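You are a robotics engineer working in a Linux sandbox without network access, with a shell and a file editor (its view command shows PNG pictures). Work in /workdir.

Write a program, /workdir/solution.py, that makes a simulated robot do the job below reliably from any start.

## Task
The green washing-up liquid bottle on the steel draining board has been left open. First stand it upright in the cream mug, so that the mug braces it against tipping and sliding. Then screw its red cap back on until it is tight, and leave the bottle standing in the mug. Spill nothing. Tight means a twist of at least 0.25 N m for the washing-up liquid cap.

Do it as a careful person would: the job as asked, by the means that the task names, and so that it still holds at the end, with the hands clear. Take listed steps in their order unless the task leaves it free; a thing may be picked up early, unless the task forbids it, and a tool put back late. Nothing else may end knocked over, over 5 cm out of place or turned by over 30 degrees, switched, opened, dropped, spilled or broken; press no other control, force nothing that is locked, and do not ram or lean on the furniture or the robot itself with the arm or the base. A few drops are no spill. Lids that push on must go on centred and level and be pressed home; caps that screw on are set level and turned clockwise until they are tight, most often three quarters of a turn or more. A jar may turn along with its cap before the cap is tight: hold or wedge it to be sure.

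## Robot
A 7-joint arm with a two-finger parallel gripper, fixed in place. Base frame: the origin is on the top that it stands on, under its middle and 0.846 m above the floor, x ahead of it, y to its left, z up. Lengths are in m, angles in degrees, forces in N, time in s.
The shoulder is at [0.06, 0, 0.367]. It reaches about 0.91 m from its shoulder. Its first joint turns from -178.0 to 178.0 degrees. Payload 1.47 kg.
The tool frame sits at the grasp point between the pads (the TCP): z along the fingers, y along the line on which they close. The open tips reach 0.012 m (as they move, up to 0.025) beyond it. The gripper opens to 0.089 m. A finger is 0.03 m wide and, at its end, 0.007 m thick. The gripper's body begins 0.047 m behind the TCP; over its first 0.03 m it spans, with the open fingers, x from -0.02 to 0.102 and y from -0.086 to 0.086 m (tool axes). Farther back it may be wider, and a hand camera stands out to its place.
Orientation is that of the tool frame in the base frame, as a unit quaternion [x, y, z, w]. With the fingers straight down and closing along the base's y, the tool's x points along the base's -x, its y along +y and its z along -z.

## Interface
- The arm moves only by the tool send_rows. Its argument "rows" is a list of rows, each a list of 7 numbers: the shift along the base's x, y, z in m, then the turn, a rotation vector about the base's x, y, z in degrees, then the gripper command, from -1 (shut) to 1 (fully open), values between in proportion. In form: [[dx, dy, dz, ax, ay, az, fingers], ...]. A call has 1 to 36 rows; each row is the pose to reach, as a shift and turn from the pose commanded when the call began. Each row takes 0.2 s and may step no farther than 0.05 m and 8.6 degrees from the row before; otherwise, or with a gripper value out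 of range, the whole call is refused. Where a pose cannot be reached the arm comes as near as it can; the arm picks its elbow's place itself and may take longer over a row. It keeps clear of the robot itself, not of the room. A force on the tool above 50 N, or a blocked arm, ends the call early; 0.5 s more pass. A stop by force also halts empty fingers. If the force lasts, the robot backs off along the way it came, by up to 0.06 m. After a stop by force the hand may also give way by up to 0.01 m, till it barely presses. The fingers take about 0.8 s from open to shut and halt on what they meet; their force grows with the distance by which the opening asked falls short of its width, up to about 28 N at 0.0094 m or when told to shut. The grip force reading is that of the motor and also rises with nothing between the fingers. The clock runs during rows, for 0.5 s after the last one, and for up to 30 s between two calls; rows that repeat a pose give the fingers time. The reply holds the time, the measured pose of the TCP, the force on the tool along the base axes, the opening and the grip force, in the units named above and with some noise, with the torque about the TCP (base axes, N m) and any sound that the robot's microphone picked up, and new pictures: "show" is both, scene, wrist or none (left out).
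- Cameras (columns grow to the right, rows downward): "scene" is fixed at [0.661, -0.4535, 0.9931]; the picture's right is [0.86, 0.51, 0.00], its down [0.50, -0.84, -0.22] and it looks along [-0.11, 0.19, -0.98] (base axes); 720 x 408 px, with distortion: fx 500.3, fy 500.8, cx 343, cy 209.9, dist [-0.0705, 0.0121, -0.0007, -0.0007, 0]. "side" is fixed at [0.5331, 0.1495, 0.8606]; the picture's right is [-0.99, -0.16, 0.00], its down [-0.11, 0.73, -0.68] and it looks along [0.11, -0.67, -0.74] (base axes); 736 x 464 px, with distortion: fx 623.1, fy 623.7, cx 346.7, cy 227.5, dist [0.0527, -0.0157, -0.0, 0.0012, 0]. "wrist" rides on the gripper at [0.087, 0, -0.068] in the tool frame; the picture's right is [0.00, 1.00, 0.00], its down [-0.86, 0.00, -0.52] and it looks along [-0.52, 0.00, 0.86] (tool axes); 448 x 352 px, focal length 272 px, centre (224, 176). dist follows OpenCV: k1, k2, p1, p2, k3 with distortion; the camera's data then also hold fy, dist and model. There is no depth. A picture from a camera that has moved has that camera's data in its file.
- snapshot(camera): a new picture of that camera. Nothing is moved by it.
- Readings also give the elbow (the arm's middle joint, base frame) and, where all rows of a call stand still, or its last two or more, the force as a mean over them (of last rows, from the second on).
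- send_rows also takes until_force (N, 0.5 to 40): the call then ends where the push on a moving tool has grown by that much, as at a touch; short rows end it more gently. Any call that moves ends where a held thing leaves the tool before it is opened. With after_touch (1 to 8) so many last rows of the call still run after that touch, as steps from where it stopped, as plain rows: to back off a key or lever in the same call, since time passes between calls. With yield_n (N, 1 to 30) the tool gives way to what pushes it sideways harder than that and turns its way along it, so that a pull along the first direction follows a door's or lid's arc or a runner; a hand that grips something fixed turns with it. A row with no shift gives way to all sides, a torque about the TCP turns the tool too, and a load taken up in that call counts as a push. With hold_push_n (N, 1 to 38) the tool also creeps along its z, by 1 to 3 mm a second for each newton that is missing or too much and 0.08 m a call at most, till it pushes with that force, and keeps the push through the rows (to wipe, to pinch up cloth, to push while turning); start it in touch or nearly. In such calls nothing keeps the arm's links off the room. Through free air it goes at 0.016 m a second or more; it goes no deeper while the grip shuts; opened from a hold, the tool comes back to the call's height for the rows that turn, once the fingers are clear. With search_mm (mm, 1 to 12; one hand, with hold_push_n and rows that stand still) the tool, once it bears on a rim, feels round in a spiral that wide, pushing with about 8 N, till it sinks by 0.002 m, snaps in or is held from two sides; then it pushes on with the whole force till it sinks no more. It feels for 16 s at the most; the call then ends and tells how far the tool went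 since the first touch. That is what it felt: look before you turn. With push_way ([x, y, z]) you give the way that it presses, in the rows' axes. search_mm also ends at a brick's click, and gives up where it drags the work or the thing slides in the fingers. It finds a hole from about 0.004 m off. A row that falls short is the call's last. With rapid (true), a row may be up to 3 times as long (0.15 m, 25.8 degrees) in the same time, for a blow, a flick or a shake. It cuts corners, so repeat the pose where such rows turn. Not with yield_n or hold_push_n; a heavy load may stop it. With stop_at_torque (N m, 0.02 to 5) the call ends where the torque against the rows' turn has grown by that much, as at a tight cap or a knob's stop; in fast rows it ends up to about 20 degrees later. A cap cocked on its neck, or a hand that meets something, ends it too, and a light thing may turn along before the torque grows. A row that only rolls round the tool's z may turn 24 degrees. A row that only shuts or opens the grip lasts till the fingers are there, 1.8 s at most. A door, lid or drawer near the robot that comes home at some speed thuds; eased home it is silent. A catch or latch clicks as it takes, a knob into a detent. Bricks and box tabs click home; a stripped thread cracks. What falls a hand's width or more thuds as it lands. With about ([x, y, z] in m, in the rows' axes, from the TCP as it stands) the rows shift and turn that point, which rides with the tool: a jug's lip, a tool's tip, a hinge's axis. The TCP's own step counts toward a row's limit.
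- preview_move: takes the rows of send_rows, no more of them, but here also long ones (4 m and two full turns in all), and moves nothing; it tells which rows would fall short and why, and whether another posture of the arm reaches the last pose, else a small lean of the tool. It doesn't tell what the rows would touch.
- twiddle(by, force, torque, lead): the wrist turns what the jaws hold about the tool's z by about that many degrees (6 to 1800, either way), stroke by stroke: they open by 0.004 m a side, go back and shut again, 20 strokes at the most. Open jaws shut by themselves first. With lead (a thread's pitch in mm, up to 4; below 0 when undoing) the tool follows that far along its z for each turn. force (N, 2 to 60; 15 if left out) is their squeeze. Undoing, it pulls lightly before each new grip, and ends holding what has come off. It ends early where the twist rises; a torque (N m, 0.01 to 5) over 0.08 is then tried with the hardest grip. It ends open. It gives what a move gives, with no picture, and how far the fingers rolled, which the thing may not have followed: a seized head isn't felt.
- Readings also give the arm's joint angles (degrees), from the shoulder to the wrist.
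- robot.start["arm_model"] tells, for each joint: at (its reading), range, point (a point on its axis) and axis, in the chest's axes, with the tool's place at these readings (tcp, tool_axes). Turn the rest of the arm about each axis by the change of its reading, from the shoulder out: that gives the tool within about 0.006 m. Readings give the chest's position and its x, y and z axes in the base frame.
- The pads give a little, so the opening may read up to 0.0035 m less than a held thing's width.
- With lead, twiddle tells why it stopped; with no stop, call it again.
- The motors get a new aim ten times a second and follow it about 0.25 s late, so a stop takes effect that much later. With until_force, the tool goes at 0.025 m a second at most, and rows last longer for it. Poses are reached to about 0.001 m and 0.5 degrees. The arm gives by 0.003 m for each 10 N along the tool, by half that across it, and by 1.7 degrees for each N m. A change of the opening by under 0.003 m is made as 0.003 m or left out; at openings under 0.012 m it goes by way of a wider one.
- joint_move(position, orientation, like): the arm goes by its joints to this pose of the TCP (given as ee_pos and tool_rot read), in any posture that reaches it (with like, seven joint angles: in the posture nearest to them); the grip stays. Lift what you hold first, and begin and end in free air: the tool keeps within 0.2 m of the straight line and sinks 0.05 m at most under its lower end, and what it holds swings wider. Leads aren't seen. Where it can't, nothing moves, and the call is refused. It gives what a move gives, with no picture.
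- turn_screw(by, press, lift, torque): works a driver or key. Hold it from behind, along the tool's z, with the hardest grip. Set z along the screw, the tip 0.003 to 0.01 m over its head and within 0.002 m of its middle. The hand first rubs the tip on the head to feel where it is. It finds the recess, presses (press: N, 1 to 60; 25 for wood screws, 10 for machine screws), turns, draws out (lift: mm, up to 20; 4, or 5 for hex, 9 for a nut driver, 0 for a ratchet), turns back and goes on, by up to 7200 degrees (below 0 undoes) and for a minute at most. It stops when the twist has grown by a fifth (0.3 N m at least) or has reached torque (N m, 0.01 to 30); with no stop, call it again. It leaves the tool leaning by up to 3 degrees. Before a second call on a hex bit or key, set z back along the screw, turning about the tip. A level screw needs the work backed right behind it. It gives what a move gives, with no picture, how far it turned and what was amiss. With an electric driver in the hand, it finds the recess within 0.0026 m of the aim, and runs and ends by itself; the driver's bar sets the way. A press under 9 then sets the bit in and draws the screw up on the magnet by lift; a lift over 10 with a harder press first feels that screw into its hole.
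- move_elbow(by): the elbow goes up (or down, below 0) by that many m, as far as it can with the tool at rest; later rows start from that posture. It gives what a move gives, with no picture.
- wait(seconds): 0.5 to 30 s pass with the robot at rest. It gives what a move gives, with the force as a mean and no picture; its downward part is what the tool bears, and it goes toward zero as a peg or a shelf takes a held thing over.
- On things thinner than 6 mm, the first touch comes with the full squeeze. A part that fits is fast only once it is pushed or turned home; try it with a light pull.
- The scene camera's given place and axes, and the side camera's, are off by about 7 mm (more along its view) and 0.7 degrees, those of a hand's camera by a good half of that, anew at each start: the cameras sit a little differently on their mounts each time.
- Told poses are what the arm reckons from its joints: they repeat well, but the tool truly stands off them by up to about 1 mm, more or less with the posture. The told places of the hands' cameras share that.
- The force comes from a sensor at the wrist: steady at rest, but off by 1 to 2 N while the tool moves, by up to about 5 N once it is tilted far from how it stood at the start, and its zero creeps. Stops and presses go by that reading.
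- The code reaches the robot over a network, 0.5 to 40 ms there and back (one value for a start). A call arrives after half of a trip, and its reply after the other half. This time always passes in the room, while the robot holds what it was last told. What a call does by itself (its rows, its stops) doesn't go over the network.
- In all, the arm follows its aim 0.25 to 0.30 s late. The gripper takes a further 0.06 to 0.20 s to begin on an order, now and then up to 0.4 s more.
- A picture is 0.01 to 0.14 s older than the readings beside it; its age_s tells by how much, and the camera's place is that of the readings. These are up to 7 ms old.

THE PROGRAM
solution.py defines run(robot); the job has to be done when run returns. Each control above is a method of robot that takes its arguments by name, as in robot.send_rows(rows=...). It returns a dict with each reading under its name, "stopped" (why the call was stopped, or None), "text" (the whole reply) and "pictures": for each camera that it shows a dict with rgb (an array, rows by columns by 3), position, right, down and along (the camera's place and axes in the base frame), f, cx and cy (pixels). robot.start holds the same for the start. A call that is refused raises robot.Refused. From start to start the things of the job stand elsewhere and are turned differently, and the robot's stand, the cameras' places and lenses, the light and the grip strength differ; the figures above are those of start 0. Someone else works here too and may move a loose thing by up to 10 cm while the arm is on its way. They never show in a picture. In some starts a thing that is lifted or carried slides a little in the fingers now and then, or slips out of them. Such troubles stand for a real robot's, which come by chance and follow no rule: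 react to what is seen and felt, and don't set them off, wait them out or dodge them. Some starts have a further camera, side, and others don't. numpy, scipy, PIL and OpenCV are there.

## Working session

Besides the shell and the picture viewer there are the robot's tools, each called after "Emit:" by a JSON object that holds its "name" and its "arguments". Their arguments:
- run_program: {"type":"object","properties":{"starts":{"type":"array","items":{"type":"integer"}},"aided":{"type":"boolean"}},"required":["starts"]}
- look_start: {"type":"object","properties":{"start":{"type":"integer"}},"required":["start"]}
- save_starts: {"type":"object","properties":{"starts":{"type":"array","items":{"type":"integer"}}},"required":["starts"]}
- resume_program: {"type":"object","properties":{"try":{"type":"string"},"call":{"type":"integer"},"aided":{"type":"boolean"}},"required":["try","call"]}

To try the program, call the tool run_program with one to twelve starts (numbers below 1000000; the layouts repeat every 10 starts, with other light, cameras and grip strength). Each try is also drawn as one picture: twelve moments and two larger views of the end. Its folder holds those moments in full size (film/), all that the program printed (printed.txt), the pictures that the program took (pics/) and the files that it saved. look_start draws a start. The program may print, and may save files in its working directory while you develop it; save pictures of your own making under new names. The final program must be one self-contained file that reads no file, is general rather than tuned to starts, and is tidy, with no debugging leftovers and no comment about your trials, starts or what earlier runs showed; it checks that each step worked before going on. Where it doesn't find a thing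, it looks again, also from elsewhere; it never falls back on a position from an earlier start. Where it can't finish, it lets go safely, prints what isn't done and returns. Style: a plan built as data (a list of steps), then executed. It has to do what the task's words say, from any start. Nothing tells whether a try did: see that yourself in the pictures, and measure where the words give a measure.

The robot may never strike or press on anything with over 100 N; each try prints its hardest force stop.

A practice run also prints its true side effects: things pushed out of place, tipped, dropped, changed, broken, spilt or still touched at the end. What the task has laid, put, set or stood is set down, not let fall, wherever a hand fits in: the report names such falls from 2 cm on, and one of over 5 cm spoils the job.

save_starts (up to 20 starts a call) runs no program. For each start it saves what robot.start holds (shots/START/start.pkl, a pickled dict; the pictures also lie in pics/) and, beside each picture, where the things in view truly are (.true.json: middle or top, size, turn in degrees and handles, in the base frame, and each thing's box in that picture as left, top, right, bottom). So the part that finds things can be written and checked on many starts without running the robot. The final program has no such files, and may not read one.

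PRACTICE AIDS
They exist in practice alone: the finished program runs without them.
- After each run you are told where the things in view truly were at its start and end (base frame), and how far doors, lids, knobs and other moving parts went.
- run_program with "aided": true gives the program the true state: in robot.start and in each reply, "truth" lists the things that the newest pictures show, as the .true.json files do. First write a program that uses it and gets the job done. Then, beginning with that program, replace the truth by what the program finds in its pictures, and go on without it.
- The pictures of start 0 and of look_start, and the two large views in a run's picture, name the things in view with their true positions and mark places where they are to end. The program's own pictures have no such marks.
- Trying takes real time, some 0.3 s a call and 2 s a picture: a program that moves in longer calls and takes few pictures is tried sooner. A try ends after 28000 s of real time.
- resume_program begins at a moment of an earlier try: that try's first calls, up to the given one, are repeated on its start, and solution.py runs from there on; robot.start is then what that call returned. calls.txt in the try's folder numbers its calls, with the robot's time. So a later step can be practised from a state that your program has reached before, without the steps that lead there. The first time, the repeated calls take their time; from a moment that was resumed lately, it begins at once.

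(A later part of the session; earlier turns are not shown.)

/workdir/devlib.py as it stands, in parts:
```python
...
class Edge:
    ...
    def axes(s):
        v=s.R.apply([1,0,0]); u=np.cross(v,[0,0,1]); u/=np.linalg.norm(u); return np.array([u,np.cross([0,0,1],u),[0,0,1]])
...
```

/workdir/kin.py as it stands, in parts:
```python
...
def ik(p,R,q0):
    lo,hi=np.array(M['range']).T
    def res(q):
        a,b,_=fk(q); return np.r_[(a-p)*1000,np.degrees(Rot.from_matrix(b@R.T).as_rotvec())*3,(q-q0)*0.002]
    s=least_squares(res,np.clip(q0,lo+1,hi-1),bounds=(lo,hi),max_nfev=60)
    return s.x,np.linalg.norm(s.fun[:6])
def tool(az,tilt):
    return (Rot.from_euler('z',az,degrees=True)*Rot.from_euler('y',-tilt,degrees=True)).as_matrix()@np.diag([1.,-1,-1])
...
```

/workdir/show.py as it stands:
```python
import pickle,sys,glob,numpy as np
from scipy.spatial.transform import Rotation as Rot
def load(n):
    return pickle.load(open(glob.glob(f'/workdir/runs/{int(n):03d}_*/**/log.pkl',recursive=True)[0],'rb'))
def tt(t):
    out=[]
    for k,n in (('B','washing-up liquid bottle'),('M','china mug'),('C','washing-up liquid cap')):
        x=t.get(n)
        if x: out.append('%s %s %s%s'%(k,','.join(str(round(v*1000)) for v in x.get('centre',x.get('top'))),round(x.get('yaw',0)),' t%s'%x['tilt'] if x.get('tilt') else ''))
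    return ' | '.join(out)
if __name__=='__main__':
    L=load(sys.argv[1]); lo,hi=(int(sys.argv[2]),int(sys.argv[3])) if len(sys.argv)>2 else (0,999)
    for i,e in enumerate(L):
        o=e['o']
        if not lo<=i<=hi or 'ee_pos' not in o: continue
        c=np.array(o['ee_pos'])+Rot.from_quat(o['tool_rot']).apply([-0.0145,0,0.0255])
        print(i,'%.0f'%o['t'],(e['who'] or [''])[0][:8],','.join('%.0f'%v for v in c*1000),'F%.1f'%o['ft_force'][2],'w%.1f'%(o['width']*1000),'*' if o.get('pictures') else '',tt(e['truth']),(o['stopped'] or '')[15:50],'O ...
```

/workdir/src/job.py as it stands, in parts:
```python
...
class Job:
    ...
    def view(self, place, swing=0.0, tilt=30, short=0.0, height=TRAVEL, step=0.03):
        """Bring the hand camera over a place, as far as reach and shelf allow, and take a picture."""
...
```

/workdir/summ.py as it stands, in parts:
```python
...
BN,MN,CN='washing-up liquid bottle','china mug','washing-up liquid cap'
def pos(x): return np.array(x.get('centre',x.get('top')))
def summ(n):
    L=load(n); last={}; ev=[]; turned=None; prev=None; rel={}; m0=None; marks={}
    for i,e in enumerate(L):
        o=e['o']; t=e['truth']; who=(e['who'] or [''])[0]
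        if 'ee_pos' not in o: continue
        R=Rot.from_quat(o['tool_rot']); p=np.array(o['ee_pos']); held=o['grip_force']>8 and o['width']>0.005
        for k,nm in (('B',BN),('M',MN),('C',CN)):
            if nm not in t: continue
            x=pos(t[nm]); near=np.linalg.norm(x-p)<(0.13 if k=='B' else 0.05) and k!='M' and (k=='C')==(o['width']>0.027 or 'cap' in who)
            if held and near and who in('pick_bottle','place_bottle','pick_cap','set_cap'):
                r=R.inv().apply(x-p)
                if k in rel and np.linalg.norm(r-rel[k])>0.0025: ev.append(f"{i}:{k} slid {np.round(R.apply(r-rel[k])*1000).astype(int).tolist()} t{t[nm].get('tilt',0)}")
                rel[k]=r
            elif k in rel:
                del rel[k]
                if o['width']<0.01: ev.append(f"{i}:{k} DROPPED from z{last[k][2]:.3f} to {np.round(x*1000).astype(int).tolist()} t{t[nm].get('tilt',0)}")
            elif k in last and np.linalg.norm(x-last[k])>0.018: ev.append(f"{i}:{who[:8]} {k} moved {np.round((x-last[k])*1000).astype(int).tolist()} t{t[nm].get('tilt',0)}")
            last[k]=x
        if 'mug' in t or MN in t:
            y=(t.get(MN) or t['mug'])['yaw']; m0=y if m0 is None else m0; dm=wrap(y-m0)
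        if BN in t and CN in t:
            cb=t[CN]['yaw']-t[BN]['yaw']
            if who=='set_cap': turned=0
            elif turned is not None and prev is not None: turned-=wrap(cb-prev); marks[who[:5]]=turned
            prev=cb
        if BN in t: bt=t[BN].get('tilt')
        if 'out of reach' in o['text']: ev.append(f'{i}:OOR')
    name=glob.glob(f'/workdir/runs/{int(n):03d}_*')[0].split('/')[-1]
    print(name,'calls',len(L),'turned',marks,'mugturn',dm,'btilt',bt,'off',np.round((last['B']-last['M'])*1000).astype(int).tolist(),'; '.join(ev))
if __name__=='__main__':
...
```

Emit:
{"name": "run_program", "arguments": {"starts": [0,1,2,3,4,5,6,7,8,9], "aided": true}}

```text
start 0: the program ran to its end; ended at 181 s after 95 calls; force stops 0; side effects: none; picture: runs/032_start0/film.png
truly, at the start (base frame, m): washing-up liquid bottle middle [0.733, -0.46, 0.143], turned -173.0 degrees; china mug top [0.7, -0.247, 0.059], turned -152.0 degrees; mug middle [0.684, -0.256, 0.099], turned -152.0 degrees; washing-up liquid cap middle [0.594, -0.368, 0.06], turned 135.0 degrees
truly, at the end (base frame, m): washing-up liquid bottle middle [0.697, -0.258, 0.15], turned -17.0 degrees; china mug top [0.7, -0.248, 0.059], turned -153.0 degrees; washing-up liquid cap middle [0.697, -0.258, 0.237], turned 110.0 degrees; mug middle [0.684, -0.256, 0.099], turned -153.0 degrees
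burst

start 1: the program ran to its end; ended at 183 s after 93 calls; force stops 0; side effects: none; picture: runs/032_start1/film.png
truly, at the start (base frame, m): washing-up liquid bottle middle [0.757, -0.431, 0.143], turned -177.0 degrees; china mug top [0.706, -0.178, 0.059], turned 69.0 degrees
truly, at the end (base frame, m): washing-up liquid bottle middle [0.704, -0.188, 0.15], turned -9.0 degrees; china mug top [0.706, -0.178, 0.059], turned 69.0 degrees; washing-up liquid cap middle [0.704, -0.188, 0.237], turned 124.0 degrees; mug middle [0.712, -0.161, 0.099], turned 69.0 degrees
burst

start 2: the program ran to its end; ended at 180 s after 95 calls; force stops 0; side effects: none; picture: runs/032_start2/film.png
truly, at the start (base frame, m): washing-up liquid bottle middle [0.614, -0.235, 0.143], turned 144.0 degrees; china mug top [0.792, -0.206, 0.059], turned -179.0 degrees
truly, at the end (base frame, m): washing-up liquid bottle middle [0.789, -0.218, 0.15], turned -15.0 degrees; china mug top [0.792, -0.208, 0.059], turned 176.0 degrees; washing-up liquid cap middle [0.789, -0.218, 0.237], turned 111.0 degrees; mug middle [0.774, -0.207, 0.099], turned 176.0 degrees
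truly, parts that move: cold tap spout turns from 0 (shut) to 60 (open) degrees: 0 at the start, 0 to 0 on the way, 0 at the end; cold tap lever turns from 0 (shut) to 60 (open) degrees: -0 at the start, -0 to -0 on the way, -0 at the end
burst

start 3: the program ran to its end; ended at 174 s after 94 calls; force stops 0; side effects: none; picture: runs/032_start3/film.png
truly, at the start (base frame, m): washing-up liquid bottle middle [0.811, -0.323, 0.143], turned 90.0 degrees; china mug top [0.638, -0.242, 0.059], turned 166.0 degrees; mug middle [0.62, -0.237, 0.099], turned 166.0 degrees
truly, at the end (base frame, m): washing-up liquid bottle middle [0.633, -0.254, 0.15], turned -29.0 degrees; china mug top [0.638, -0.245, 0.059], turned 158.0 degrees; washing-up liquid cap middle [0.633, -0.254, 0.237], turned 53.0 degrees; mug middle [0.621, -0.238, 0.099], turned 158.0 degrees
truly, parts that move: cold tap spout turns from 0 (shut) to 60 (open) degrees: 0 at the start, 0 to 0 on the way, 0 at the end; cold tap lever turns from 0 (shut) to 60 (open) degrees: -0 at the start, -0 to -0 on the way, -0 at the end
burst stopped in row 7: the torque grew by the

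start 4: the program ran to its end; ended at 34 s after 17 calls; force stops 0; side effects: dish soap is still touched; picture: runs/032_start4/film.png
truly, at the start (base frame, m): washing-up liquid bottle middle [0.742, -0.437, 0.143], turned 58.0 degrees; china mug top [0.754, -0.209, 0.059], turned 145.0 degrees; washing-up liquid cap middle [0.629, -0.332, 0.06], turned 135.0 degrees
truly, at the end (base frame, m): washing-up liquid bottle middle [0.759, -0.213, 0.235], turned 154.0 degrees; china mug top [0.756, -0.21, 0.059], turned 146.0 degrees; mug middle [0.741, -0.2, 0.099], turned 146.0 degrees; washing-up liquid cap middle [0.629, -0.332, 0.06], turned 135.0 degrees
FAILED stand the bottle in the mug the bottle did not reach the mug's floor

start 5: the program ran to its end; ended at 222 s after 128 calls; force stops 0; side effects: dish soap/cap tipped; dish soap/cap on the floor; dish soap/cap was dropped, not set down; picture: runs/032_start5/film.png
truly, at the start (base frame, m): washing-up liquid bottle middle [0.66, -0.39, 0.143], turned 26.0 degrees; china mug top [0.824, -0.17, 0.059], turned -44.0 degrees; washing-up liquid cap middle [0.629, -0.332, 0.06], turned 135.0 degrees
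truly, at the end (base frame, m): washing-up liquid bottle middle [0.823, -0.169, 0.15], turned -160.0 degrees; mug middle [0.837, -0.183, 0.099], turned -45.0 degrees; cold tap spout middle [1.196, -0.156, 0.273], turned to 0.0 degrees (shut 0.0, open 60.0); cold tap lever middle [1.194, -0.248, 0.109], turned to -0.0 degrees (shut 0.0, open 60.0)
truly, parts that move: cold tap spout turns from 0 (shut) to 60 (open) degrees: 0 at the start, 0 to 0 on the way, 0 at the end; cold tap lever turns from 0 (shut) to 60 (open) degrees: -0 at the start, -0 to -0 on the way, -0 at the end; pedal bin lid turns from 0 (shut) to 75 (open) degrees: -0 at the start, -0 to -0 on the way, -0 at the end
FAILED pick up the bottle the bottle is not in the hand
FAILED line the bottle up in the mug the bottle does not stand as it should
FAILED line the bottle up in the mug the bottle does not stand as it should

start 6: the program ran to its end; ended at 177 s after 96 calls; force stops 0; side effects: none; picture: runs/032_start6/film.png
truly, at the start (base frame, m): washing-up liquid bottle middle [0.795, -0.409, 0.143], turned 156.0 degrees; china mug top [0.634, -0.247, 0.059], turned -67.0 degrees; mug middle [0.641, -0.263, 0.099], turned -67.0 degrees; washing-up liquid cap middle [0.594, -0.368, 0.06], turned 135.0 degrees
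truly, at the end (base frame, m): washing-up liquid bottle middle [0.632, -0.253, 0.15], turned -8.0 degrees; china mug top [0.635, -0.25, 0.059], turned -73.0 degrees; washing-up liquid cap middle [0.632, -0.253, 0.237], turned 55.0 degrees; mug middle [0.64, -0.267, 0.099], turned -73.0 degrees
truly, parts that move: cold tap spout turns from 0 (shut) to 60 (open) degrees: 0 at the start, 0 to 0 on the way, 0 at the end; cold tap lever turns from 0 (shut) to 60 (open) degrees: -0 at the start, -0 to -0 on the way, -0 at the end
burst stopped in row 5: the torque grew by the

start 7: the program ran to its end; ended at 214 s after 110 calls; force stops 0; side effects: dish soap/cap is still touched; picture: runs/032_start7/film.png
truly, at the start (base frame, m): washing-up liquid bottle middle [0.648, -0.507, 0.143], turned 50.0 degrees; china mug top [0.648, -0.274, 0.059], turned 74.0 degrees
truly, at the end (base frame, m): washing-up liquid bottle middle [0.653, -0.265, 0.151], turned 160.0 degrees; china mug top [0.655, -0.267, 0.059], turned 61.0 degrees; washing-up liquid cap middle [0.653, -0.261, 0.238], turned -100.0 degrees; mug middle [0.664, -0.252, 0.099], turned 61.0 degrees
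FAILED screw the cap down the cap did not seat

start 8: the program ran to its end; ended at 195 s after 104 calls; force stops 0; side effects: none; picture: runs/032_start8/film.png
truly, at the start (base frame, m): washing-up liquid bottle middle [0.641, -0.24, 0.143], turned 11.0 degrees; china mug top [0.718, -0.18, 0.059], turned 31.0 degrees
truly, at the end (base frame, m): washing-up liquid bottle middle [0.715, -0.189, 0.15], turned 163.0 degrees; china mug top [0.718, -0.179, 0.059], turned 19.0 degrees; washing-up liquid cap middle [0.715, -0.189, 0.237], turned 103.0 degrees; mug middle [0.735, -0.173, 0.099], turned 19.0 degrees
burst

start 9: the program ran to its end; ended at 195 s after 105 calls; force stops 0; side effects: none; picture: runs/032_start9/film.png
truly, at the start (base frame, m): washing-up liquid bottle middle [0.707, -0.379, 0.143], turned -109.0 degrees; china mug top [0.674, -0.209, 0.059], turned 108.0 degrees
truly, at the end (base frame, m): washing-up liquid bottle middle [0.672, -0.223, 0.15], turned 158.0 degrees; china mug top [0.675, -0.213, 0.059], turned 97.0 degrees; washing-up liquid cap middle [0.672, -0.223, 0.237], turned -33.0 degrees; mug middle [0.673, -0.195, 0.099], turned 97.0 degrees
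burst
```

```bash
cd /workdir && python3 summ.py 32 41
```

```text
032_start2 calls 96 turned {'screw': 251.0, 'line_': 250.0, 'tight': 264.0, 'withd': 264.0} mugturn -5.0 btilt 0 off [-3, -10, 91] Traceback (most recent call last):
  File "/workdir/summ.py", line 35, in <module>
    for n in range(int(sys.argv[1]),int(sys.argv[-1])+1): summ(n)
                                                          ~~~~^^^
  File "/workdir/summ.py", line 6, in summ
    L=load(n); last={}; ev=[]; turned=None; prev=None; rel={}; m0=None; marks={}
  File "/workdir/show.py", line 4, in load
    return pickle.load(open(glob.glob(f'/workdir/runs/{int(n):03d}_*/**/log.pkl',recursive=True)[0],'rb'))
                            ~~~~~~~~~~~~~~~~~~~~~~~~~~~~~~~~~~~~~~~~~~~~~~~~~~~~~~~~~~~~~~~~~~~~^^^
IndexError: list index out of range
```

```bash
cd /workdir && python3 - <<'EOF'
s=open('show.py').read()
s=s.replace("""    return pickle.load(open(glob.glob(f'/workdir/runs/{int(n):03d}_*/**/log.pkl',recursive=True)[0],'rb'))""","""    r,k=n.split('.'); return pickle.load(open(glob.glob(f'/workdir/runs/{int(r):03d}_start{k}/**/log.pkl',recursive=True)[0],'rb'))
def tries(*rs):
    return [f"{r}.{k}" for r in rs for k in sorted(int(d.split('start')[1]) for d in glob.glob(f'/workdir/runs/{int(r):03d}_start*'))]""")
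open('show.py','w').write(s)
s=open('summ.py').read()
s=s.replace("""    name=glob.glob(f'/workdir/runs/{int(n):03d}_*')[0].split('/')[-1]
""","    name=n\n").replace("for n in range(int(sys.argv[1]),int(sys.argv[-1])+1): summ(n)","for n in tries(*sys.argv[1:]): summ(n)").replace("'turned',marks,","'turned',marks.get('screw'),marks.get('tight'),").replace("astype(int).tolist(),'; '","astype(int).tolist()[:2],'; '")
open('summ.py','w').write(s)
EOF
python3 summ.py 32; python3 show.py 32.4 7 17; python3 show.py 32.5 8 45
```

```text
32.0 calls 96 turned 248.0 263.0 mugturn -1.0 btilt 0 off [-3, -10] 
32.1 calls 94 turned 249.0 258.0 mugturn 0.0 btilt 0 off [-2, -10] 17:B slid [1, -1, -2] t0
32.2 calls 96 turned 251.0 264.0 mugturn -5.0 btilt 0 off [-3, -10] 
32.3 calls 95 turned 248.0 266.0 mugturn -8.0 btilt 0 off [-5, -9] 
32.4 calls 18 turned None None mugturn 1.0 btilt 2 off [3, -3] 13:B slid [-1, -4, -1] t3; 15:B slid [4, 0, 1] t4
32.5 calls 129 turned 71.0 None mugturn -1.0 btilt 0 off [-1, 1] 12:B DROPPED from z0.143 to [660, -393, 143] t0; 22:B slid [0, 1, -3] t0
32.6 calls 97 turned 247.0 265.0 mugturn -6.0 btilt 0 off [-3, -3] 
32.7 calls 111 turned 243.0 None mugturn -13.0 btilt 2 off [-2, 2] 38:OOR; 44:OOR; 46:OOR; 48:OOR; 53:screw_ca C moved [-7, -22, 0] t9; 56:screw_ca C moved [26, 7, 0] t0; 62:screw_ca B moved [21, -15, 3] t16; 62:screw_ca C moved [43, -27, -1] t16; 63:screw_ca B moved [-14, 20, -3] t10; 63:screw_ca C moved [-25, 34, 0] t10; 65:screw_ca C moved [17, 12, -6] t20; 66:OOR; 67:screw_ca B moved [-17, -21, 1] t2; 67:screw_ca C moved [-40, -41, 7] t2; 68:OOR; 72:screw_ca C moved [14, -23, 1] t7; 73:screw_ca C moved [-14, -18, -1] t13; 74:OOR; 75:screw_ca B moved [-1, 19, -1] t7; 75:screw_ca C moved [0, 29, 1] t7; 76:screw_ca C moved [14, 18, 0] t0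; 76:OOR; 78:OOR; 82:screw_ca C moved [16, -16, 1] t6; 83:screw_ca C moved [-12, -25, 0] t10; 83:OOR; 84:screw_ca C moved [-33, -9, -1] t16; 85:screw_ca B moved [-5, 20, -2] t5; 85:screw_ca C moved [7, 33, 0] t5; 86:screw_ca M moved [-13, 16, 0] t0; 86:OOR; 87:screw_ca C moved [-27, -5, -4] t17; 88:screw_ca B moved [26, 1, 0] t1; 88:screw_ca C moved [44, 17, 4] t1; 95:screw_ca C moved [23, 9, 0] t11; 96:screw_ca B moved [-17, -14, -1] t5; 96:screw_ca C moved [-34, -27, 0] t5; 97:screw_ca C moved [3, 19, 0] t1; 98:OOR; 102:screw_ca C moved [9, -16, 1] t4; 105:screw_ca C moved [20, 9, -1] t12; 106:screw_ca B moved [-23, 1, -2] t3; 106:screw_ca C moved [-45, 2, 0] t3; 106:OOR; 108:OOR
32.8 calls 105 turned 250.0 266.0 mugturn -12.0 btilt 0 off [-3, -10] 
32.9 calls 106 turned 326.0 345.0 mugturn -11.0 btilt 0 off [-3, -10] 17:B slid [-1, 1, -4] t1
7 15 calibrat 741,-170,265 F-0.1 w88.8 * B 742,-437,143 58 | M 754,-209,59 145 | C 629,-332,60 135  
8 18 pick_bot 707,-415,265 F-0.4 w88.8 * B 742,-437,143 58 | M 754,-209,59 145 | C 629,-332,60 135  
9 20 pick_bot 742,-437,250 F-0.2 w54.8  B 742,-437,143 58 | M 754,-209,59 145 | C 629,-332,60 135  
10 21 pick_bot 742,-437,215 F0.0 w40.0 * B 742,-437,143 58 | M 754,-209,59 145 | C 629,-332,60 135  
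11 23 pick_bot 742,-437,215 F1.7 w19.7  B 742,-437,143 67 t1 | M 754,-209,59 145 | C 629,-332,60 135  
12 25 pick_bot 742,-437,240 F-1.1 w19.2 * B 741,-437,168 68 t1 | M 754,-209,59 145 | C 629,-332,60 135  
13 26 pick_bot 709,-405,240 F-1.0 w17.5  B 707,-409,167 78 t3 | M 754,-209,59 145 | C 629,-332,60 135  
14 27 place_bo 710,-405,334 F-1.4 w17.5  B 708,-408,261 78 t3 | M 754,-209,59 145 | C 629,-332,60 135  
15 30 place_bo 667,-183,335 F-1.2 w15.1 * B 673,-187,262 154 t4 | M 754,-209,59 145 | C 629,-332,60 135  
16 32 place_bo 754,-209,335 F-1.1 w15.1 * B 760,-213,261 154 t4 | M 754,-209,59 145 | C 629,-332,60 135  
17 34 place_bo 755,-209,309 F-1.3 w15.1  B 759,-213,235 154 t2 | M 756,-210,59 146 | C 629,-332,60 135 8: the force on the tool changed by 
8 20 pick_bot 625,-368,265 F0.7 w88.8 * B 660,-390,143 26 | M 824,-170,59 -44 | C 629,-332,60 135  
9 23 pick_bot 660,-390,250 F0.7 w54.7  B 660,-390,143 26 | M 824,-170,59 -44 | C 629,-332,60 135  
10 24 pick_bot 659,-390,215 F0.5 w40.0 * B 660,-390,143 26 | M 824,-170,59 -44 | C 629,-332,60 135  
11 26 pick_bot 659,-390,215 F0.7 w16.1  B 660,-390,143 26 | M 824,-170,59 -44 | C 629,-332,60 135  
12 27 pick_bot 660,-391,240 F0.5 w0.0 * B 660,-393,143 27 | M 824,-170,59 -44 | C 629,-332,60 135 6: the held thing left the tool; th 
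13 29  660,-391,240 F0.4 w49.7  B 660,-393,143 27 | M 824,-170,59 -44 | C 629,-332,60 135  
14 30 pick_bot 659,-391,265 F0.3 w49.7  B 660,-393,143 27 | M 824,-170,59 -44 | C 629,-332,60 135  
15 32 pick_bot 626,-367,265 F0.7 w49.7 * B 660,-393,143 27 | M 824,-170,59 -44 | C 629,-332,60 135  
16 35 pick_bot 660,-393,251 F0.5 w54.7  B 660,-393,143 27 | M 824,-170,59 -44 | C 629,-332,60 135  
17 36 pick_bot 660,-393,215 F0.0 w39.6 * B 660,-393,143 27 | M 824,-170,59 -44 | C 629,-332,60 135  
18 38 pick_bot 660,-393,215 F0.2 w16.1  B 660,-393,143 27 | M 824,-170,59 -44 | C 629,-332,60 135  
19 39 pick_bot 660,-393,240 F-0.3 w16.1 * B 660,-393,168 27 | M 824,-170,59 -44 | C 629,-332,60 135  
20 40 pick_bot 660,-393,240 F-0.3 w16.1  B 660,-393,168 27 | M 824,-170,59 -44 | C 629,-332,60 135  
21 42 place_bo 659,-393,335 F-0.4 w16.1  B 660,-393,263 27 | M 824,-170,59 -44 | C 629,-332,60 135  
22 45 place_bo 701,-142,335 F-0.4 w14.7 * B 702,-142,260 -9 | M 824,-170,59 -44 | C 629,-332,60 135  
23 47 place_bo 824,-170,335 F-0.2 w14.7 * B 824,-170,260 -9 | M 824,-170,59 -44 | C 629,-332,60 135  
24 53 place_bo 824,-170,225 F0.9 w14.7  B 825,-169,150 -9 | M 824,-170,59 -44 | C 629,-332,60 135 25: the force on the tool changed b 
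25 54 place_bo 824,-170,225 F0.6 w50.4  B 825,-169,150 -9 | M 824,-170,59 -44 | C 629,-332,60 135  
26 55 place_bo 824,-170,266 F0.2 w88.8  B 825,-169,150 -9 | M 824,-170,59 -44 | C 629,-332,60 135  
27 56 place_bo 783,-161,265 F0.3 w88.8 * B 825,-169,150 -9 | M 824,-170,59 -44 | C 629,-332,60 135  
28 59 pick_cap 593,-312,265 F0.8 w88.8 * B 825,-169,150 -9 | M 824,-170,59 -44 | C 629,-332,60 135  
29 60 pick_cap 629,-332,266 F1.0 w49.9  B 825,-169,150 -9 | M 824,-170,59 -44 | C 629,-332,60 135  
30 62 pick_cap 629,-333,86 F0.3 w49.9 * B 825,-169,150 -9 | M 824,-170,59 -44 | C 629,-332,60 135  
31 63 pick_cap 629,-333,55 F0.8 w49.9 * B 825,-169,150 -9 | M 824,-170,59 -44 | C 629,-332,60 135  
32 65 pick_cap 629,-333,55 F0.9 w29.7  B 825,-169,150 -9 | M 824,-170,59 -44 | C 629,-333,60 135  
33 68 pick_cap 629,-332,265 F0.5 w29.7 * B 825,-169,150 -9 | M 824,-170,59 -44 | C 628,-332,270 132  
34 70 set_cap 774,-158,265 F0.7 w29.2 * B 825,-169,150 -9 | M 824,-170,59 -44 | C 772,-157,271 143  
35 72 set_cap 825,-169,264 F1.0 w29.2  B 825,-169,150 -9 | M 824,-170,59 -44 | C 823,-169,270 -176  
36 74 set_cap 824,-170,249 F0.5 w29.2 * B 825,-169,150 -9 | M 824,-170,59 -44 | C 823,-170,254 -176  
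37 76 set_cap 825,-169,244 F1.5 w29.2  B 825,-169,150 -9 | M 824,-170,59 -44 | C 824,-170,250 -176 10: the force on the tool changed b 
38 78 screw_ca 825,-170,244 F13.2 w29.2  B 825,-169,150 -9 | M 824,-170,59 -44 | C 823,-170,249 -176 t2  
39 80 screw_ca 826,-168,244 F12.5 w29.2  B 825,-172,150 -18 t1 | M 824,-170,59 -44 | C 824,-167,250 142 t1  
40 82 screw_ca 825,-168,244 F14.5 w29.2  B 823,-174,151 -21 t3 | M 824,-170,59 -44 | C 824,-167,250 101 t1  
41 84 screw_ca 824,-169,244 F1.5 w29.2  B 822,-175,151 -21 t3 | M 824,-170,59 -44 | C 823,-168,250 101 t1  
42 86 screw_ca 824,-169,244 F0.8 w46.5  B 826,-171,150 -21 | M 824,-170,59 -44  
43 87 screw_ca 825,-170,266 F0.4 w88.8  B 826,-171,150 -21 | M 824,-170,59 -44  
44 89 screw_ca 784,-161,265 F0.4 w88.8 * B 826,-171,150 -21 | M 824,-170,59 -44  
45 91 screw_ca 826,-171,266 F0.9 w45.5  B 826,-171,150 -21 | M 824,-170,59 -44  
```

```bash
cd /workdir && cat > det.py <<'EOF'
from show import *
L=load(sys.argv[1]); key=sys.argv[2]; lo,hi=(int(sys.argv[3]),int(sys.argv[4])) if len(sys.argv)>3 else (0,999)
for i,e in enumerate(L):
    o=e['o']
    if 'ee_pos' in o and (e['who'] or [''])[0].startswith(key) and lo<=i<=hi:
        R=Rot.from_quat(o['tool_rot']); z=R.apply([0,0,1])
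        print(i,'az%.0f ti%.0f'%(np.degrees(np.arctan2(z[1],z[0])),np.degrees(np.arccos(-z[2]))),'q',*[round(v) for v in o['joint angles']],'F',*o['ft_force'],'T',*o['wrist_torque'],tt(e['truth']),(o['stopped'] or '')[8:40],[l[:200] for l in o['text'].split('\n') if 'reach' in l] or '')
EOF
python3 det.py 32.7 '' 26 46; python3 det.py 32.1 tight; python3 det.py 32.9 s 29 45 | cut -d' ' -f1,12-
```

```text
26 az40 ti52 q -54 37 4 82 53 73 -114 F 0.3 0.3 -1.1 T 0.04 -0.08 0.02 B 644,-280,150 128 | M 648,-274,59 74 | C 594,-367,270 135  
27 az-25 ti52 q -12 11 -12 116 166 -1 -163 F -0.5 0.6 0.8 T 0.0 0.02 -0.02 B 644,-280,150 128 | M 648,-274,59 74 | C 588,-253,269 70  
28 az16 ti52 q -43 21 9 110 74 37 -109 F -0.4 0.4 -0.4 T -0.03 -0.09 -0.04 B 644,-280,150 128 | M 648,-274,59 74 | C 644,-278,267 111  
29 az16 ti52 q -43 22 9 110 75 36 -111 F 0.0 0.5 -0.3 T -0.03 -0.04 -0.03 B 644,-280,150 128 | M 648,-274,59 74 | C 643,-279,254 111  
30 az16 ti52 q -43 24 10 110 77 36 -113 F -0.1 0.7 0.3 T -0.03 -0.03 -0.03 B 644,-279,150 128 | M 648,-274,59 74 | C 643,-279,240 111 in row 17: the force on the tool 
31 az16 ti53 q -43 24 10 110 78 36 -115 F -0.7 1.7 15.9 T 0.26 -0.07 -0.02 B 644,-279,150 128 | M 648,-274,59 74 | C 643,-279,240 111  
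32 az-25 ti53 q -10 24 -13 105 156 1 -150 F -0.6 0.9 13.9 T 0.01 -0.09 0.01 B 644,-279,150 128 | M 648,-274,59 74 | C 644,-279,240 70  
33 az-68 ti52 q 21 55 -49 75 167 -35 -105 F 1.3 0.3 14.8 T 0.1 -0.28 0.06 B 643,-279,150 127 | M 648,-274,59 74 | C 642,-279,239 27  
34 az-68 ti52 q 18 54 -44 74 160 -36 -101 F -0.8 0.3 2.0 T 0.16 0.0 0.07 B 643,-279,150 127 | M 648,-274,59 74 | C 643,-280,239 27  
35 az-68 ti52 q 18 54 -44 74 160 -36 -101 F -0.6 0.3 1.5 T 0.15 0.01 0.06 B 643,-279,150 127 | M 648,-274,59 74 | C 643,-279,239 28  
36 az-68 ti52 q 14 49 -36 73 151 -40 -98 F -0.6 0.5 1.3 T 0.09 -0.01 0.05 B 643,-279,150 127 | M 648,-274,59 74 | C 643,-279,239 28  
37 az-25 ti30 q -39 34 24 78 158 -42 -164 F -0.3 0.3 0.4 T -0.03 -0.02 -0.01 B 643,-279,150 127 | M 648,-274,59 74 | C 643,-279,239 28  
38 az1 ti30 q -62 77 101 65 95 -76 -175 F -0.3 0.3 0.0 T -0.03 -0.04 0.0 B 643,-279,150 127 | M 648,-274,59 74 | C 643,-279,239 28  ['out of reach, approached as far as the arm can: row 5 (row 5: joint 7 at its end (1 is at the shoulder); short by 0.008 m and 8.0 degrees)']
39 az1 ti30 q -64 79 99 70 94 -73 -173 F 0.1 0.5 -0.1 T -0.08 0.0 -0.04 B 643,-279,150 127 | M 648,-274,59 74 | C 643,-279,239 28  
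40 az1 ti30 q -64 79 99 70 94 -73 -173 F 0.1 0.6 0.3 T -0.07 -0.01 -0.04 B 644,-275,151 127 t3 | M 648,-274,59 74 | C 645,-271,240 27 t3  
41 az0 ti31 q -66 79 99 74 93 -71 -171 F -0.1 -1.0 19.8 T -0.09 -0.18 -0.01 B 643,-274,151 127 t3 | M 648,-274,59 74 | C 643,-270,240 27 t3  
42 az-29 ti30 q -58 74 92 74 83 -75 -132 F -0.6 3.3 11.5 T 0.27 -0.31 0.04 B 647,-280,151 127 t3 | M 648,-274,59 74 | C 652,-281,239 -3 t3  
43 az-69 ti30 q -34 75 79 42 79 -86 -104 F 0.5 2.2 14.9 T 0.04 -0.46 0.07 B 645,-284,151 127 t3 | M 648,-274,59 74 | C 647,-289,239 -42 t3  
44 az-76 ti30 q -26 75 70 28 85 -87 -102 F 1.9 0.7 5.3 T -0.08 -0.54 0.06 B 639,-283,151 128 t2 | M 648,-274,59 75 | C 638,-286,239 -51 t2  ['out of reach, approached as far as the arm can: row 4 (row 4: the arm is stretched; short by 0.005 m and 5.0 degrees)']
45 az-76 ti30 q -26 75 70 28 85 -87 -102 F -0.4 0.4 1.0 T 0.03 -0.05 0.03 B 640,-281,150 128 | M 648,-274,59 75 | C 640,-281,238 -51  
46 az-76 ti30 q -26 75 70 28 85 -87 -102 F -0.4 0.5 1.1 T 0.02 -0.04 0.02 B 640,-281,150 128 | M 648,-274,59 75 | C 640,-281,238 -51  ['out of reach, approached as far as the arm can: row 1 (row 1: the arm is stretched; short by 0.013 m and 1.0 degrees)']
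78 az19 ti30 q -158 -36 126 95 64 54 -167 F -0.4 -1.4 -1.2 T 0.21 -0.14 0.1 B 705,-178,150 19 | M 706,-178,59 69 | C 705,-178,237 162  
79 az19 ti30 q -159 -38 127 96 67 53 -169 F -0.1 -1.7 -0.9 T 0.25 -0.07 0.13 B 705,-178,150 19 | M 706,-178,59 69 | C 705,-178,237 162  
80 az19 ti30 q -159 -38 127 96 68 52 -170 F -0.1 -1.7 -0.1 T 0.27 -0.08 0.13 B 705,-178,150 19 | M 706,-178,59 69 | C 705,-178,237 162 in row 11: the force on the tool 
81 az18 ti31 q -158 -38 127 98 69 51 -171 F 0.5 -2.3 8.1 T 0.32 -0.19 0.14 B 705,-178,150 19 | M 706,-178,59 69 | C 705,-178,237 162  
82 az18 ti31 q -158 -36 126 100 69 50 -172 F 0.6 -1.4 16.2 T 0.39 -0.23 0.14 B 700,-180,151 19 t4 | M 706,-178,59 69 | C 695,-182,238 161 t4  
83 az18 ti31 q -158 -37 126 100 69 51 -172 F 1.3 -0.8 26.6 T 0.44 -0.34 0.14 B 700,-180,151 19 t3 | M 706,-178,59 69 | C 695,-182,238 162 t4  
84 az19 ti30 q -158 -37 126 100 68 51 -172 F 1.3 -1.1 26.7 T 0.38 -0.35 0.15 B 699,-180,151 19 t4 | M 706,-178,59 69 | C 694,-181,238 162 t4  
85 az5 ti30 q -151 -38 122 103 69 44 -158 F 1.5 -1.7 27.0 T 0.39 -0.34 0.17 B 700,-184,151 5 t3 | M 706,-178,59 69 | C 695,-184,238 148 t3  
86 az1 ti30 q -149 -38 121 104 69 42 -154 F 1.5 -2.1 28.1 T 0.38 -0.39 0.19 B 700,-186,151 1 t3 | M 706,-178,59 69 | C 695,-186,238 144 t3  
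87 az-36 ti29 q -135 -52 108 104 61 38 -100 F 1.0 -2.1 26.1 T 0.1 -0.25 0.22 B 700,-187,151 -9 t3 | M 706,-178,59 69 | C 695,-185,238 124 t3  
88 az-35 ti29 q -135 -51 108 104 61 38 -100 F 0.0 -2.1 1.6 T 0.23 -0.05 0.12 B 700,-187,151 -9 t3 | M 706,-178,59 69 | C 696,-185,238 124 t3  
89 az-35 ti29 q -137 -53 109 100 61 40 -99 F -0.7 -2.3 3.1 T 0.22 -0.02 0.12 B 706,-186,151 -9 t2 | M 706,-178,59 69 | C 708,-185,238 124 t2  
90 az-35 ti29 q -136 -51 107 99 58 42 -97 F -0.4 -2.1 0.0 T 0.29 -0.06 0.13 B 704,-189,150 -9 t1 | M 706,-178,59 69 | C 704,-190,237 124 t1  
29 F -0.1 1.1 -0.1 T -0.15 -0.01 -0.07 B 675,-209,150 -28 | M 674,-209,59 108 | C 673,-209,257 126  
30 F -0.2 1.4 0.7 T -0.18 -0.02 -0.09 B 675,-209,150 -28 | M 674,-209,59 108 | C 674,-209,250 126 in row 11: the force on the tool 
31 F -0.3 1.7 14.5 T -0.25 -0.21 -0.1 B 675,-210,150 -28 | M 674,-209,59 108 | C 674,-210,249 126 t1  
32 F 2.0 0.5 12.7 T -0.19 -0.04 -0.03 B 673,-212,150 -30 t2 | M 674,-209,59 108 | C 675,-208,250 84  
33 F 3.1 -1.3 15.8 T -0.17 0.14 -0.07 B 670,-214,151 -31 t4 | M 674,-209,59 108 | C 676,-208,250 41  
34 F 1.4 -0.5 -0.1 T 0.0 0.13 -0.07 B 669,-214,151 -31 t4 | M 674,-209,59 108 | C 674,-208,251 42  
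35 F 1.5 -0.5 -0.8 T 0.01 0.16 -0.08 B 675,-209,150 -31 | M 674,-209,59 108 | C 675,-209,240 44  
36 F 1.7 -0.8 -0.8 T 0.03 0.19 -0.09 B 675,-209,150 -31 | M 674,-209,59 108 | C 675,-209,240 44  
37 F 0.8 0.5 -0.2 T -0.08 0.08 -0.06 B 675,-209,150 -31 | M 674,-209,59 108 | C 675,-209,240 44  
38 F -0.2 1.4 -0.2 T -0.18 -0.04 -0.1 B 675,-209,150 -31 | M 674,-209,59 108 | C 675,-209,240 44  
39 F -0.2 1.1 -0.1 T -0.15 -0.03 -0.08 B 675,-209,150 -31 | M 674,-209,59 108 | C 675,-209,240 44  
40 F -0.1 1.5 0.3 T -0.18 -0.01 -0.11 B 675,-209,150 -31 | M 674,-209,59 108 | C 674,-208,240 44  
41 F -1.1 2.2 15.9 T 0.05 0.23 -0.11 B 675,-209,150 -31 | M 674,-209,59 108 | C 674,-209,240 44  
42 F 1.0 0.1 10.7 T -0.13 0.05 -0.03 B 675,-209,150 -31 | M 674,-209,59 108 | C 675,-209,240 2  
43 F 0.2 -0.2 16.6 T -0.08 0.25 -0.06 B 675,-209,150 -32 | M 674,-209,59 108 | C 675,-210,239 -40  
44 F 1.5 -0.3 0.1 T 0.0 0.19 -0.1 B 674,-209,150 -32 | M 674,-209,59 108 | C 674,-209,239 -40  
45 F 1.3 -0.9 -0.5 T 0.08 0.14 -0.05 B 674,-208,150 -32 | M 674,-209,59 108 | C 674,-208,239 -40  
```

```bash
cd /workdir && python3 - <<'EOF'
from show import *
for n in ('32.1','32.3','32.9'):
    L=load(n); last=None; out=[]
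    for i,e in enumerate(L):
        o=e['o']
        if 'ee_pos' not in o: continue
        q=np.array(o['joint angles'])
        if last is None or abs(q[2]-last[2])>22: out.append(f"{i}:{(e['who'] or [''])[0][:6]} {q[0]:.0f},{q[1]:.0f},{q[2]:.0f},{q[4]:.0f},{q[5]:.0f}"); last=q
    print(n,' | '.join(out))
from kin import *
for r,z,t in ((0.5,0.36,0),(0.54,0.36,0),(0.54,0.34,10),(0.55,0.29,30),(0.5,0.29,30),(0.5,0.36,30),(0.55,0.36,15),(0.5,0.29,15)):
    print(r,z,t,np.round(ik(np.array([0.06+r,0,z]),tool(0,t),np.array([0,10,0,100,0,30,0.]))[0]))
EOF
```

```text
32.1 0: -73,-3,0,0,83 | 1:survey -52,-6,26,3,71 | 2:survey -25,-19,-0,0,44 | 9:pick_b -61,62,45,-10,32 | 15:place_ -83,-6,71,28,3 | 16:place_ -150,-20,134,48,12 | 21:pick_c -150,-31,110,58,32 | 93:withdr -91,-48,66,67,50
32.3 0: -57,-27,6,3,71 | 8:pick_b -44,50,33,-35,41 | 9:pick_b -18,57,4,-50,47 | 33:screw_ 21,29,-44,-6,30 | 38:screw_ -21,20,-8,38,42 | 43:screw_ 35,39,-60,19,30 | 48:screw_ -7,21,-24,45,45 | 53:screw_ 40,46,-67,33,34 | 58:screw_ 2,24,-35,51,48 | 63:screw_ 42,50,-71,40,36 | 69:line_u 18,23,-47,51,34 | 92:withdr 48,29,-75,58,30 | 94:withdr 99,43,-126,58,43
32.9 0: -40,-21,17,6,85 | 33:screw_ 10,28,-28,-16,34 | 38:screw_ -34,24,11,27,38 | 42:screw_ -6,23,-13,14,16 | 43:screw_ 25,34,-46,3,31 | 48:screw_ -19,23,-6,37,42 | 53:screw_ 34,41,-57,19,32 | 58:screw_ -9,24,-18,43,44 | 63:screw_ 38,46,-63,29,35 | 68:screw_ -2,25,-27,48,46 | 73:screw_ 41,50,-67,36,37 | 79:line_u 13,24,-38,48,35 | 86:line_u 39,39,-64,39,32 | 88:tighte -3,22,-24,45,41 | 99:tighte 37,36,-60,32,27 | 105:withdr 101,36,-124,54,38
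0.5 0.36 0 [ -0.   5.  -0. 106.  -0.  69.  -0.]
0.54 0.36 0 [-0. 12. -0. 96. -0. 72. -0.]
0.54 0.34 10 [ -0.   6.  -0. 111.   0.  53.  -0.]
0.55 0.29 30 [ -0.   3.  -0. 133.   0.  14.  -0.]
0.5 0.29 30 [  0.  -6.  -0. 143.   0.  13.  -0.]
0.5 0.36 30 [  0. -13.  -0. 137.   0.  26.  -0.]
0.55 0.36 15 [ -0.   3.  -0. 112.   0.  49.  -0.]
0.5 0.29 15 [ -0.  -1.  -0. 130.   0.  37.  -0.]
```

```bash
cd /workdir && cat > src/view.py <<'EOF'
class View:
    """A picture together with its camera's geometry."""

    def __init__(self, picture, shift=0.0):
        self.rgb = np.asarray(picture["rgb"], np.float32)
        self.position = np.array(picture["position"], float) + shift
        self.axes = np.array([picture["right"], picture["down"], picture["along"]], float)
        self.focal = picture["f"], picture.get("fy", picture["f"])
        self.centre = picture["cx"], picture["cy"]
        self.distortion = picture.get("dist", (0, 0, 0, 0, 0))

    def colours(self, x, y, z):
        """Colours of the points with these coordinates; NaN for those outside the picture."""
        local = (np.stack(np.broadcast_arrays(x, y, z), -1) - self.position) @ self.axes.T
        depth = np.maximum(local[..., 2], 1e-3)
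        a, b = local[..., 0] / depth, local[..., 1] / depth
        k1, k2, p1, p2, k3 = self.distortion
        r2 = np.minimum(a * a + b * b, 1.5)
        radial = 1 + r2 * (k1 + r2 * (k2 + r2 * k3))
        u = (a * radial + 2 * p1 * a * b + p2 * (r2 + 2 * a * a)) * self.focal[0] + self.centre[0]
        v = (b * radial + 2 * p2 * a * b + p1 * (r2 + 2 * b * b)) * self.focal[1] + self.centre[1]
        return np.stack([ndimage.map_coordinates(self.rgb[..., channel], [v, u], order=1, cval=np.nan)
                         for channel in range(3)], -1)

    def plan(self, middle, half, z, pitch):
        """The picture laid out on the level plane at z, and the offsets of its cells from the middle."""
        offsets = pitch * np.arange(-round(half / pitch), round(half / pitch) + 1)
        return self.colours(middle[0] + offsets[:, None], middle[1] + offsets[None, :], z), offsets


EOF
cat > gal.py <<'EOF'
from summ import *
import cv2
exec(open('src/head.py').read()+open('src/view.py').read())
def tile(ims,cols,out):
    ims=[np.nan_to_num(i).clip(0,255).astype(np.uint8) for i in ims]
    while len(ims)%cols: ims.append(ims[0]*0)
    cv2.imwrite(out,np.vstack([np.hstack(ims[i:i+cols]) for i in range(0,len(ims),cols)])[...,::-1])
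if __name__=='__main__':
    rows=[]
    for n in tries(32):
        if n=='32.4': continue
        P=[e for e in load(n)[1:] if e['o'].get('pictures')]
        def get(who,k): return [e for e in P if e['who'][0]==who][k]
        for who,k,nm,dz,half in (('calibrate',0,MN,0.088,0.055),('place_bottle',0,MN,0.088,0.055),('pick_bottle',0,BN,0.073,0.035),('pick_bottle',1,BN,0.073,0.035),('place_bottle',-1,BN,0.073,0.035),('pick_cap',0,CN,0.008,0.03),('pick_cap',1,CN,0.008,0.03),('set_cap',0,CN,0.008,0.03),('screw_cap',0,BN,0.097,0.035)):
            e=get(who,k); x=pos(e['truth'][nm]); rows.append(View(e['o']['pictures']['wrist']).plan(x,half,x[2]+dz,half/90)[0])
    tile(rows,9,'v/m.png')
EOF
python3 gal.py
```

```text
(no output)
```

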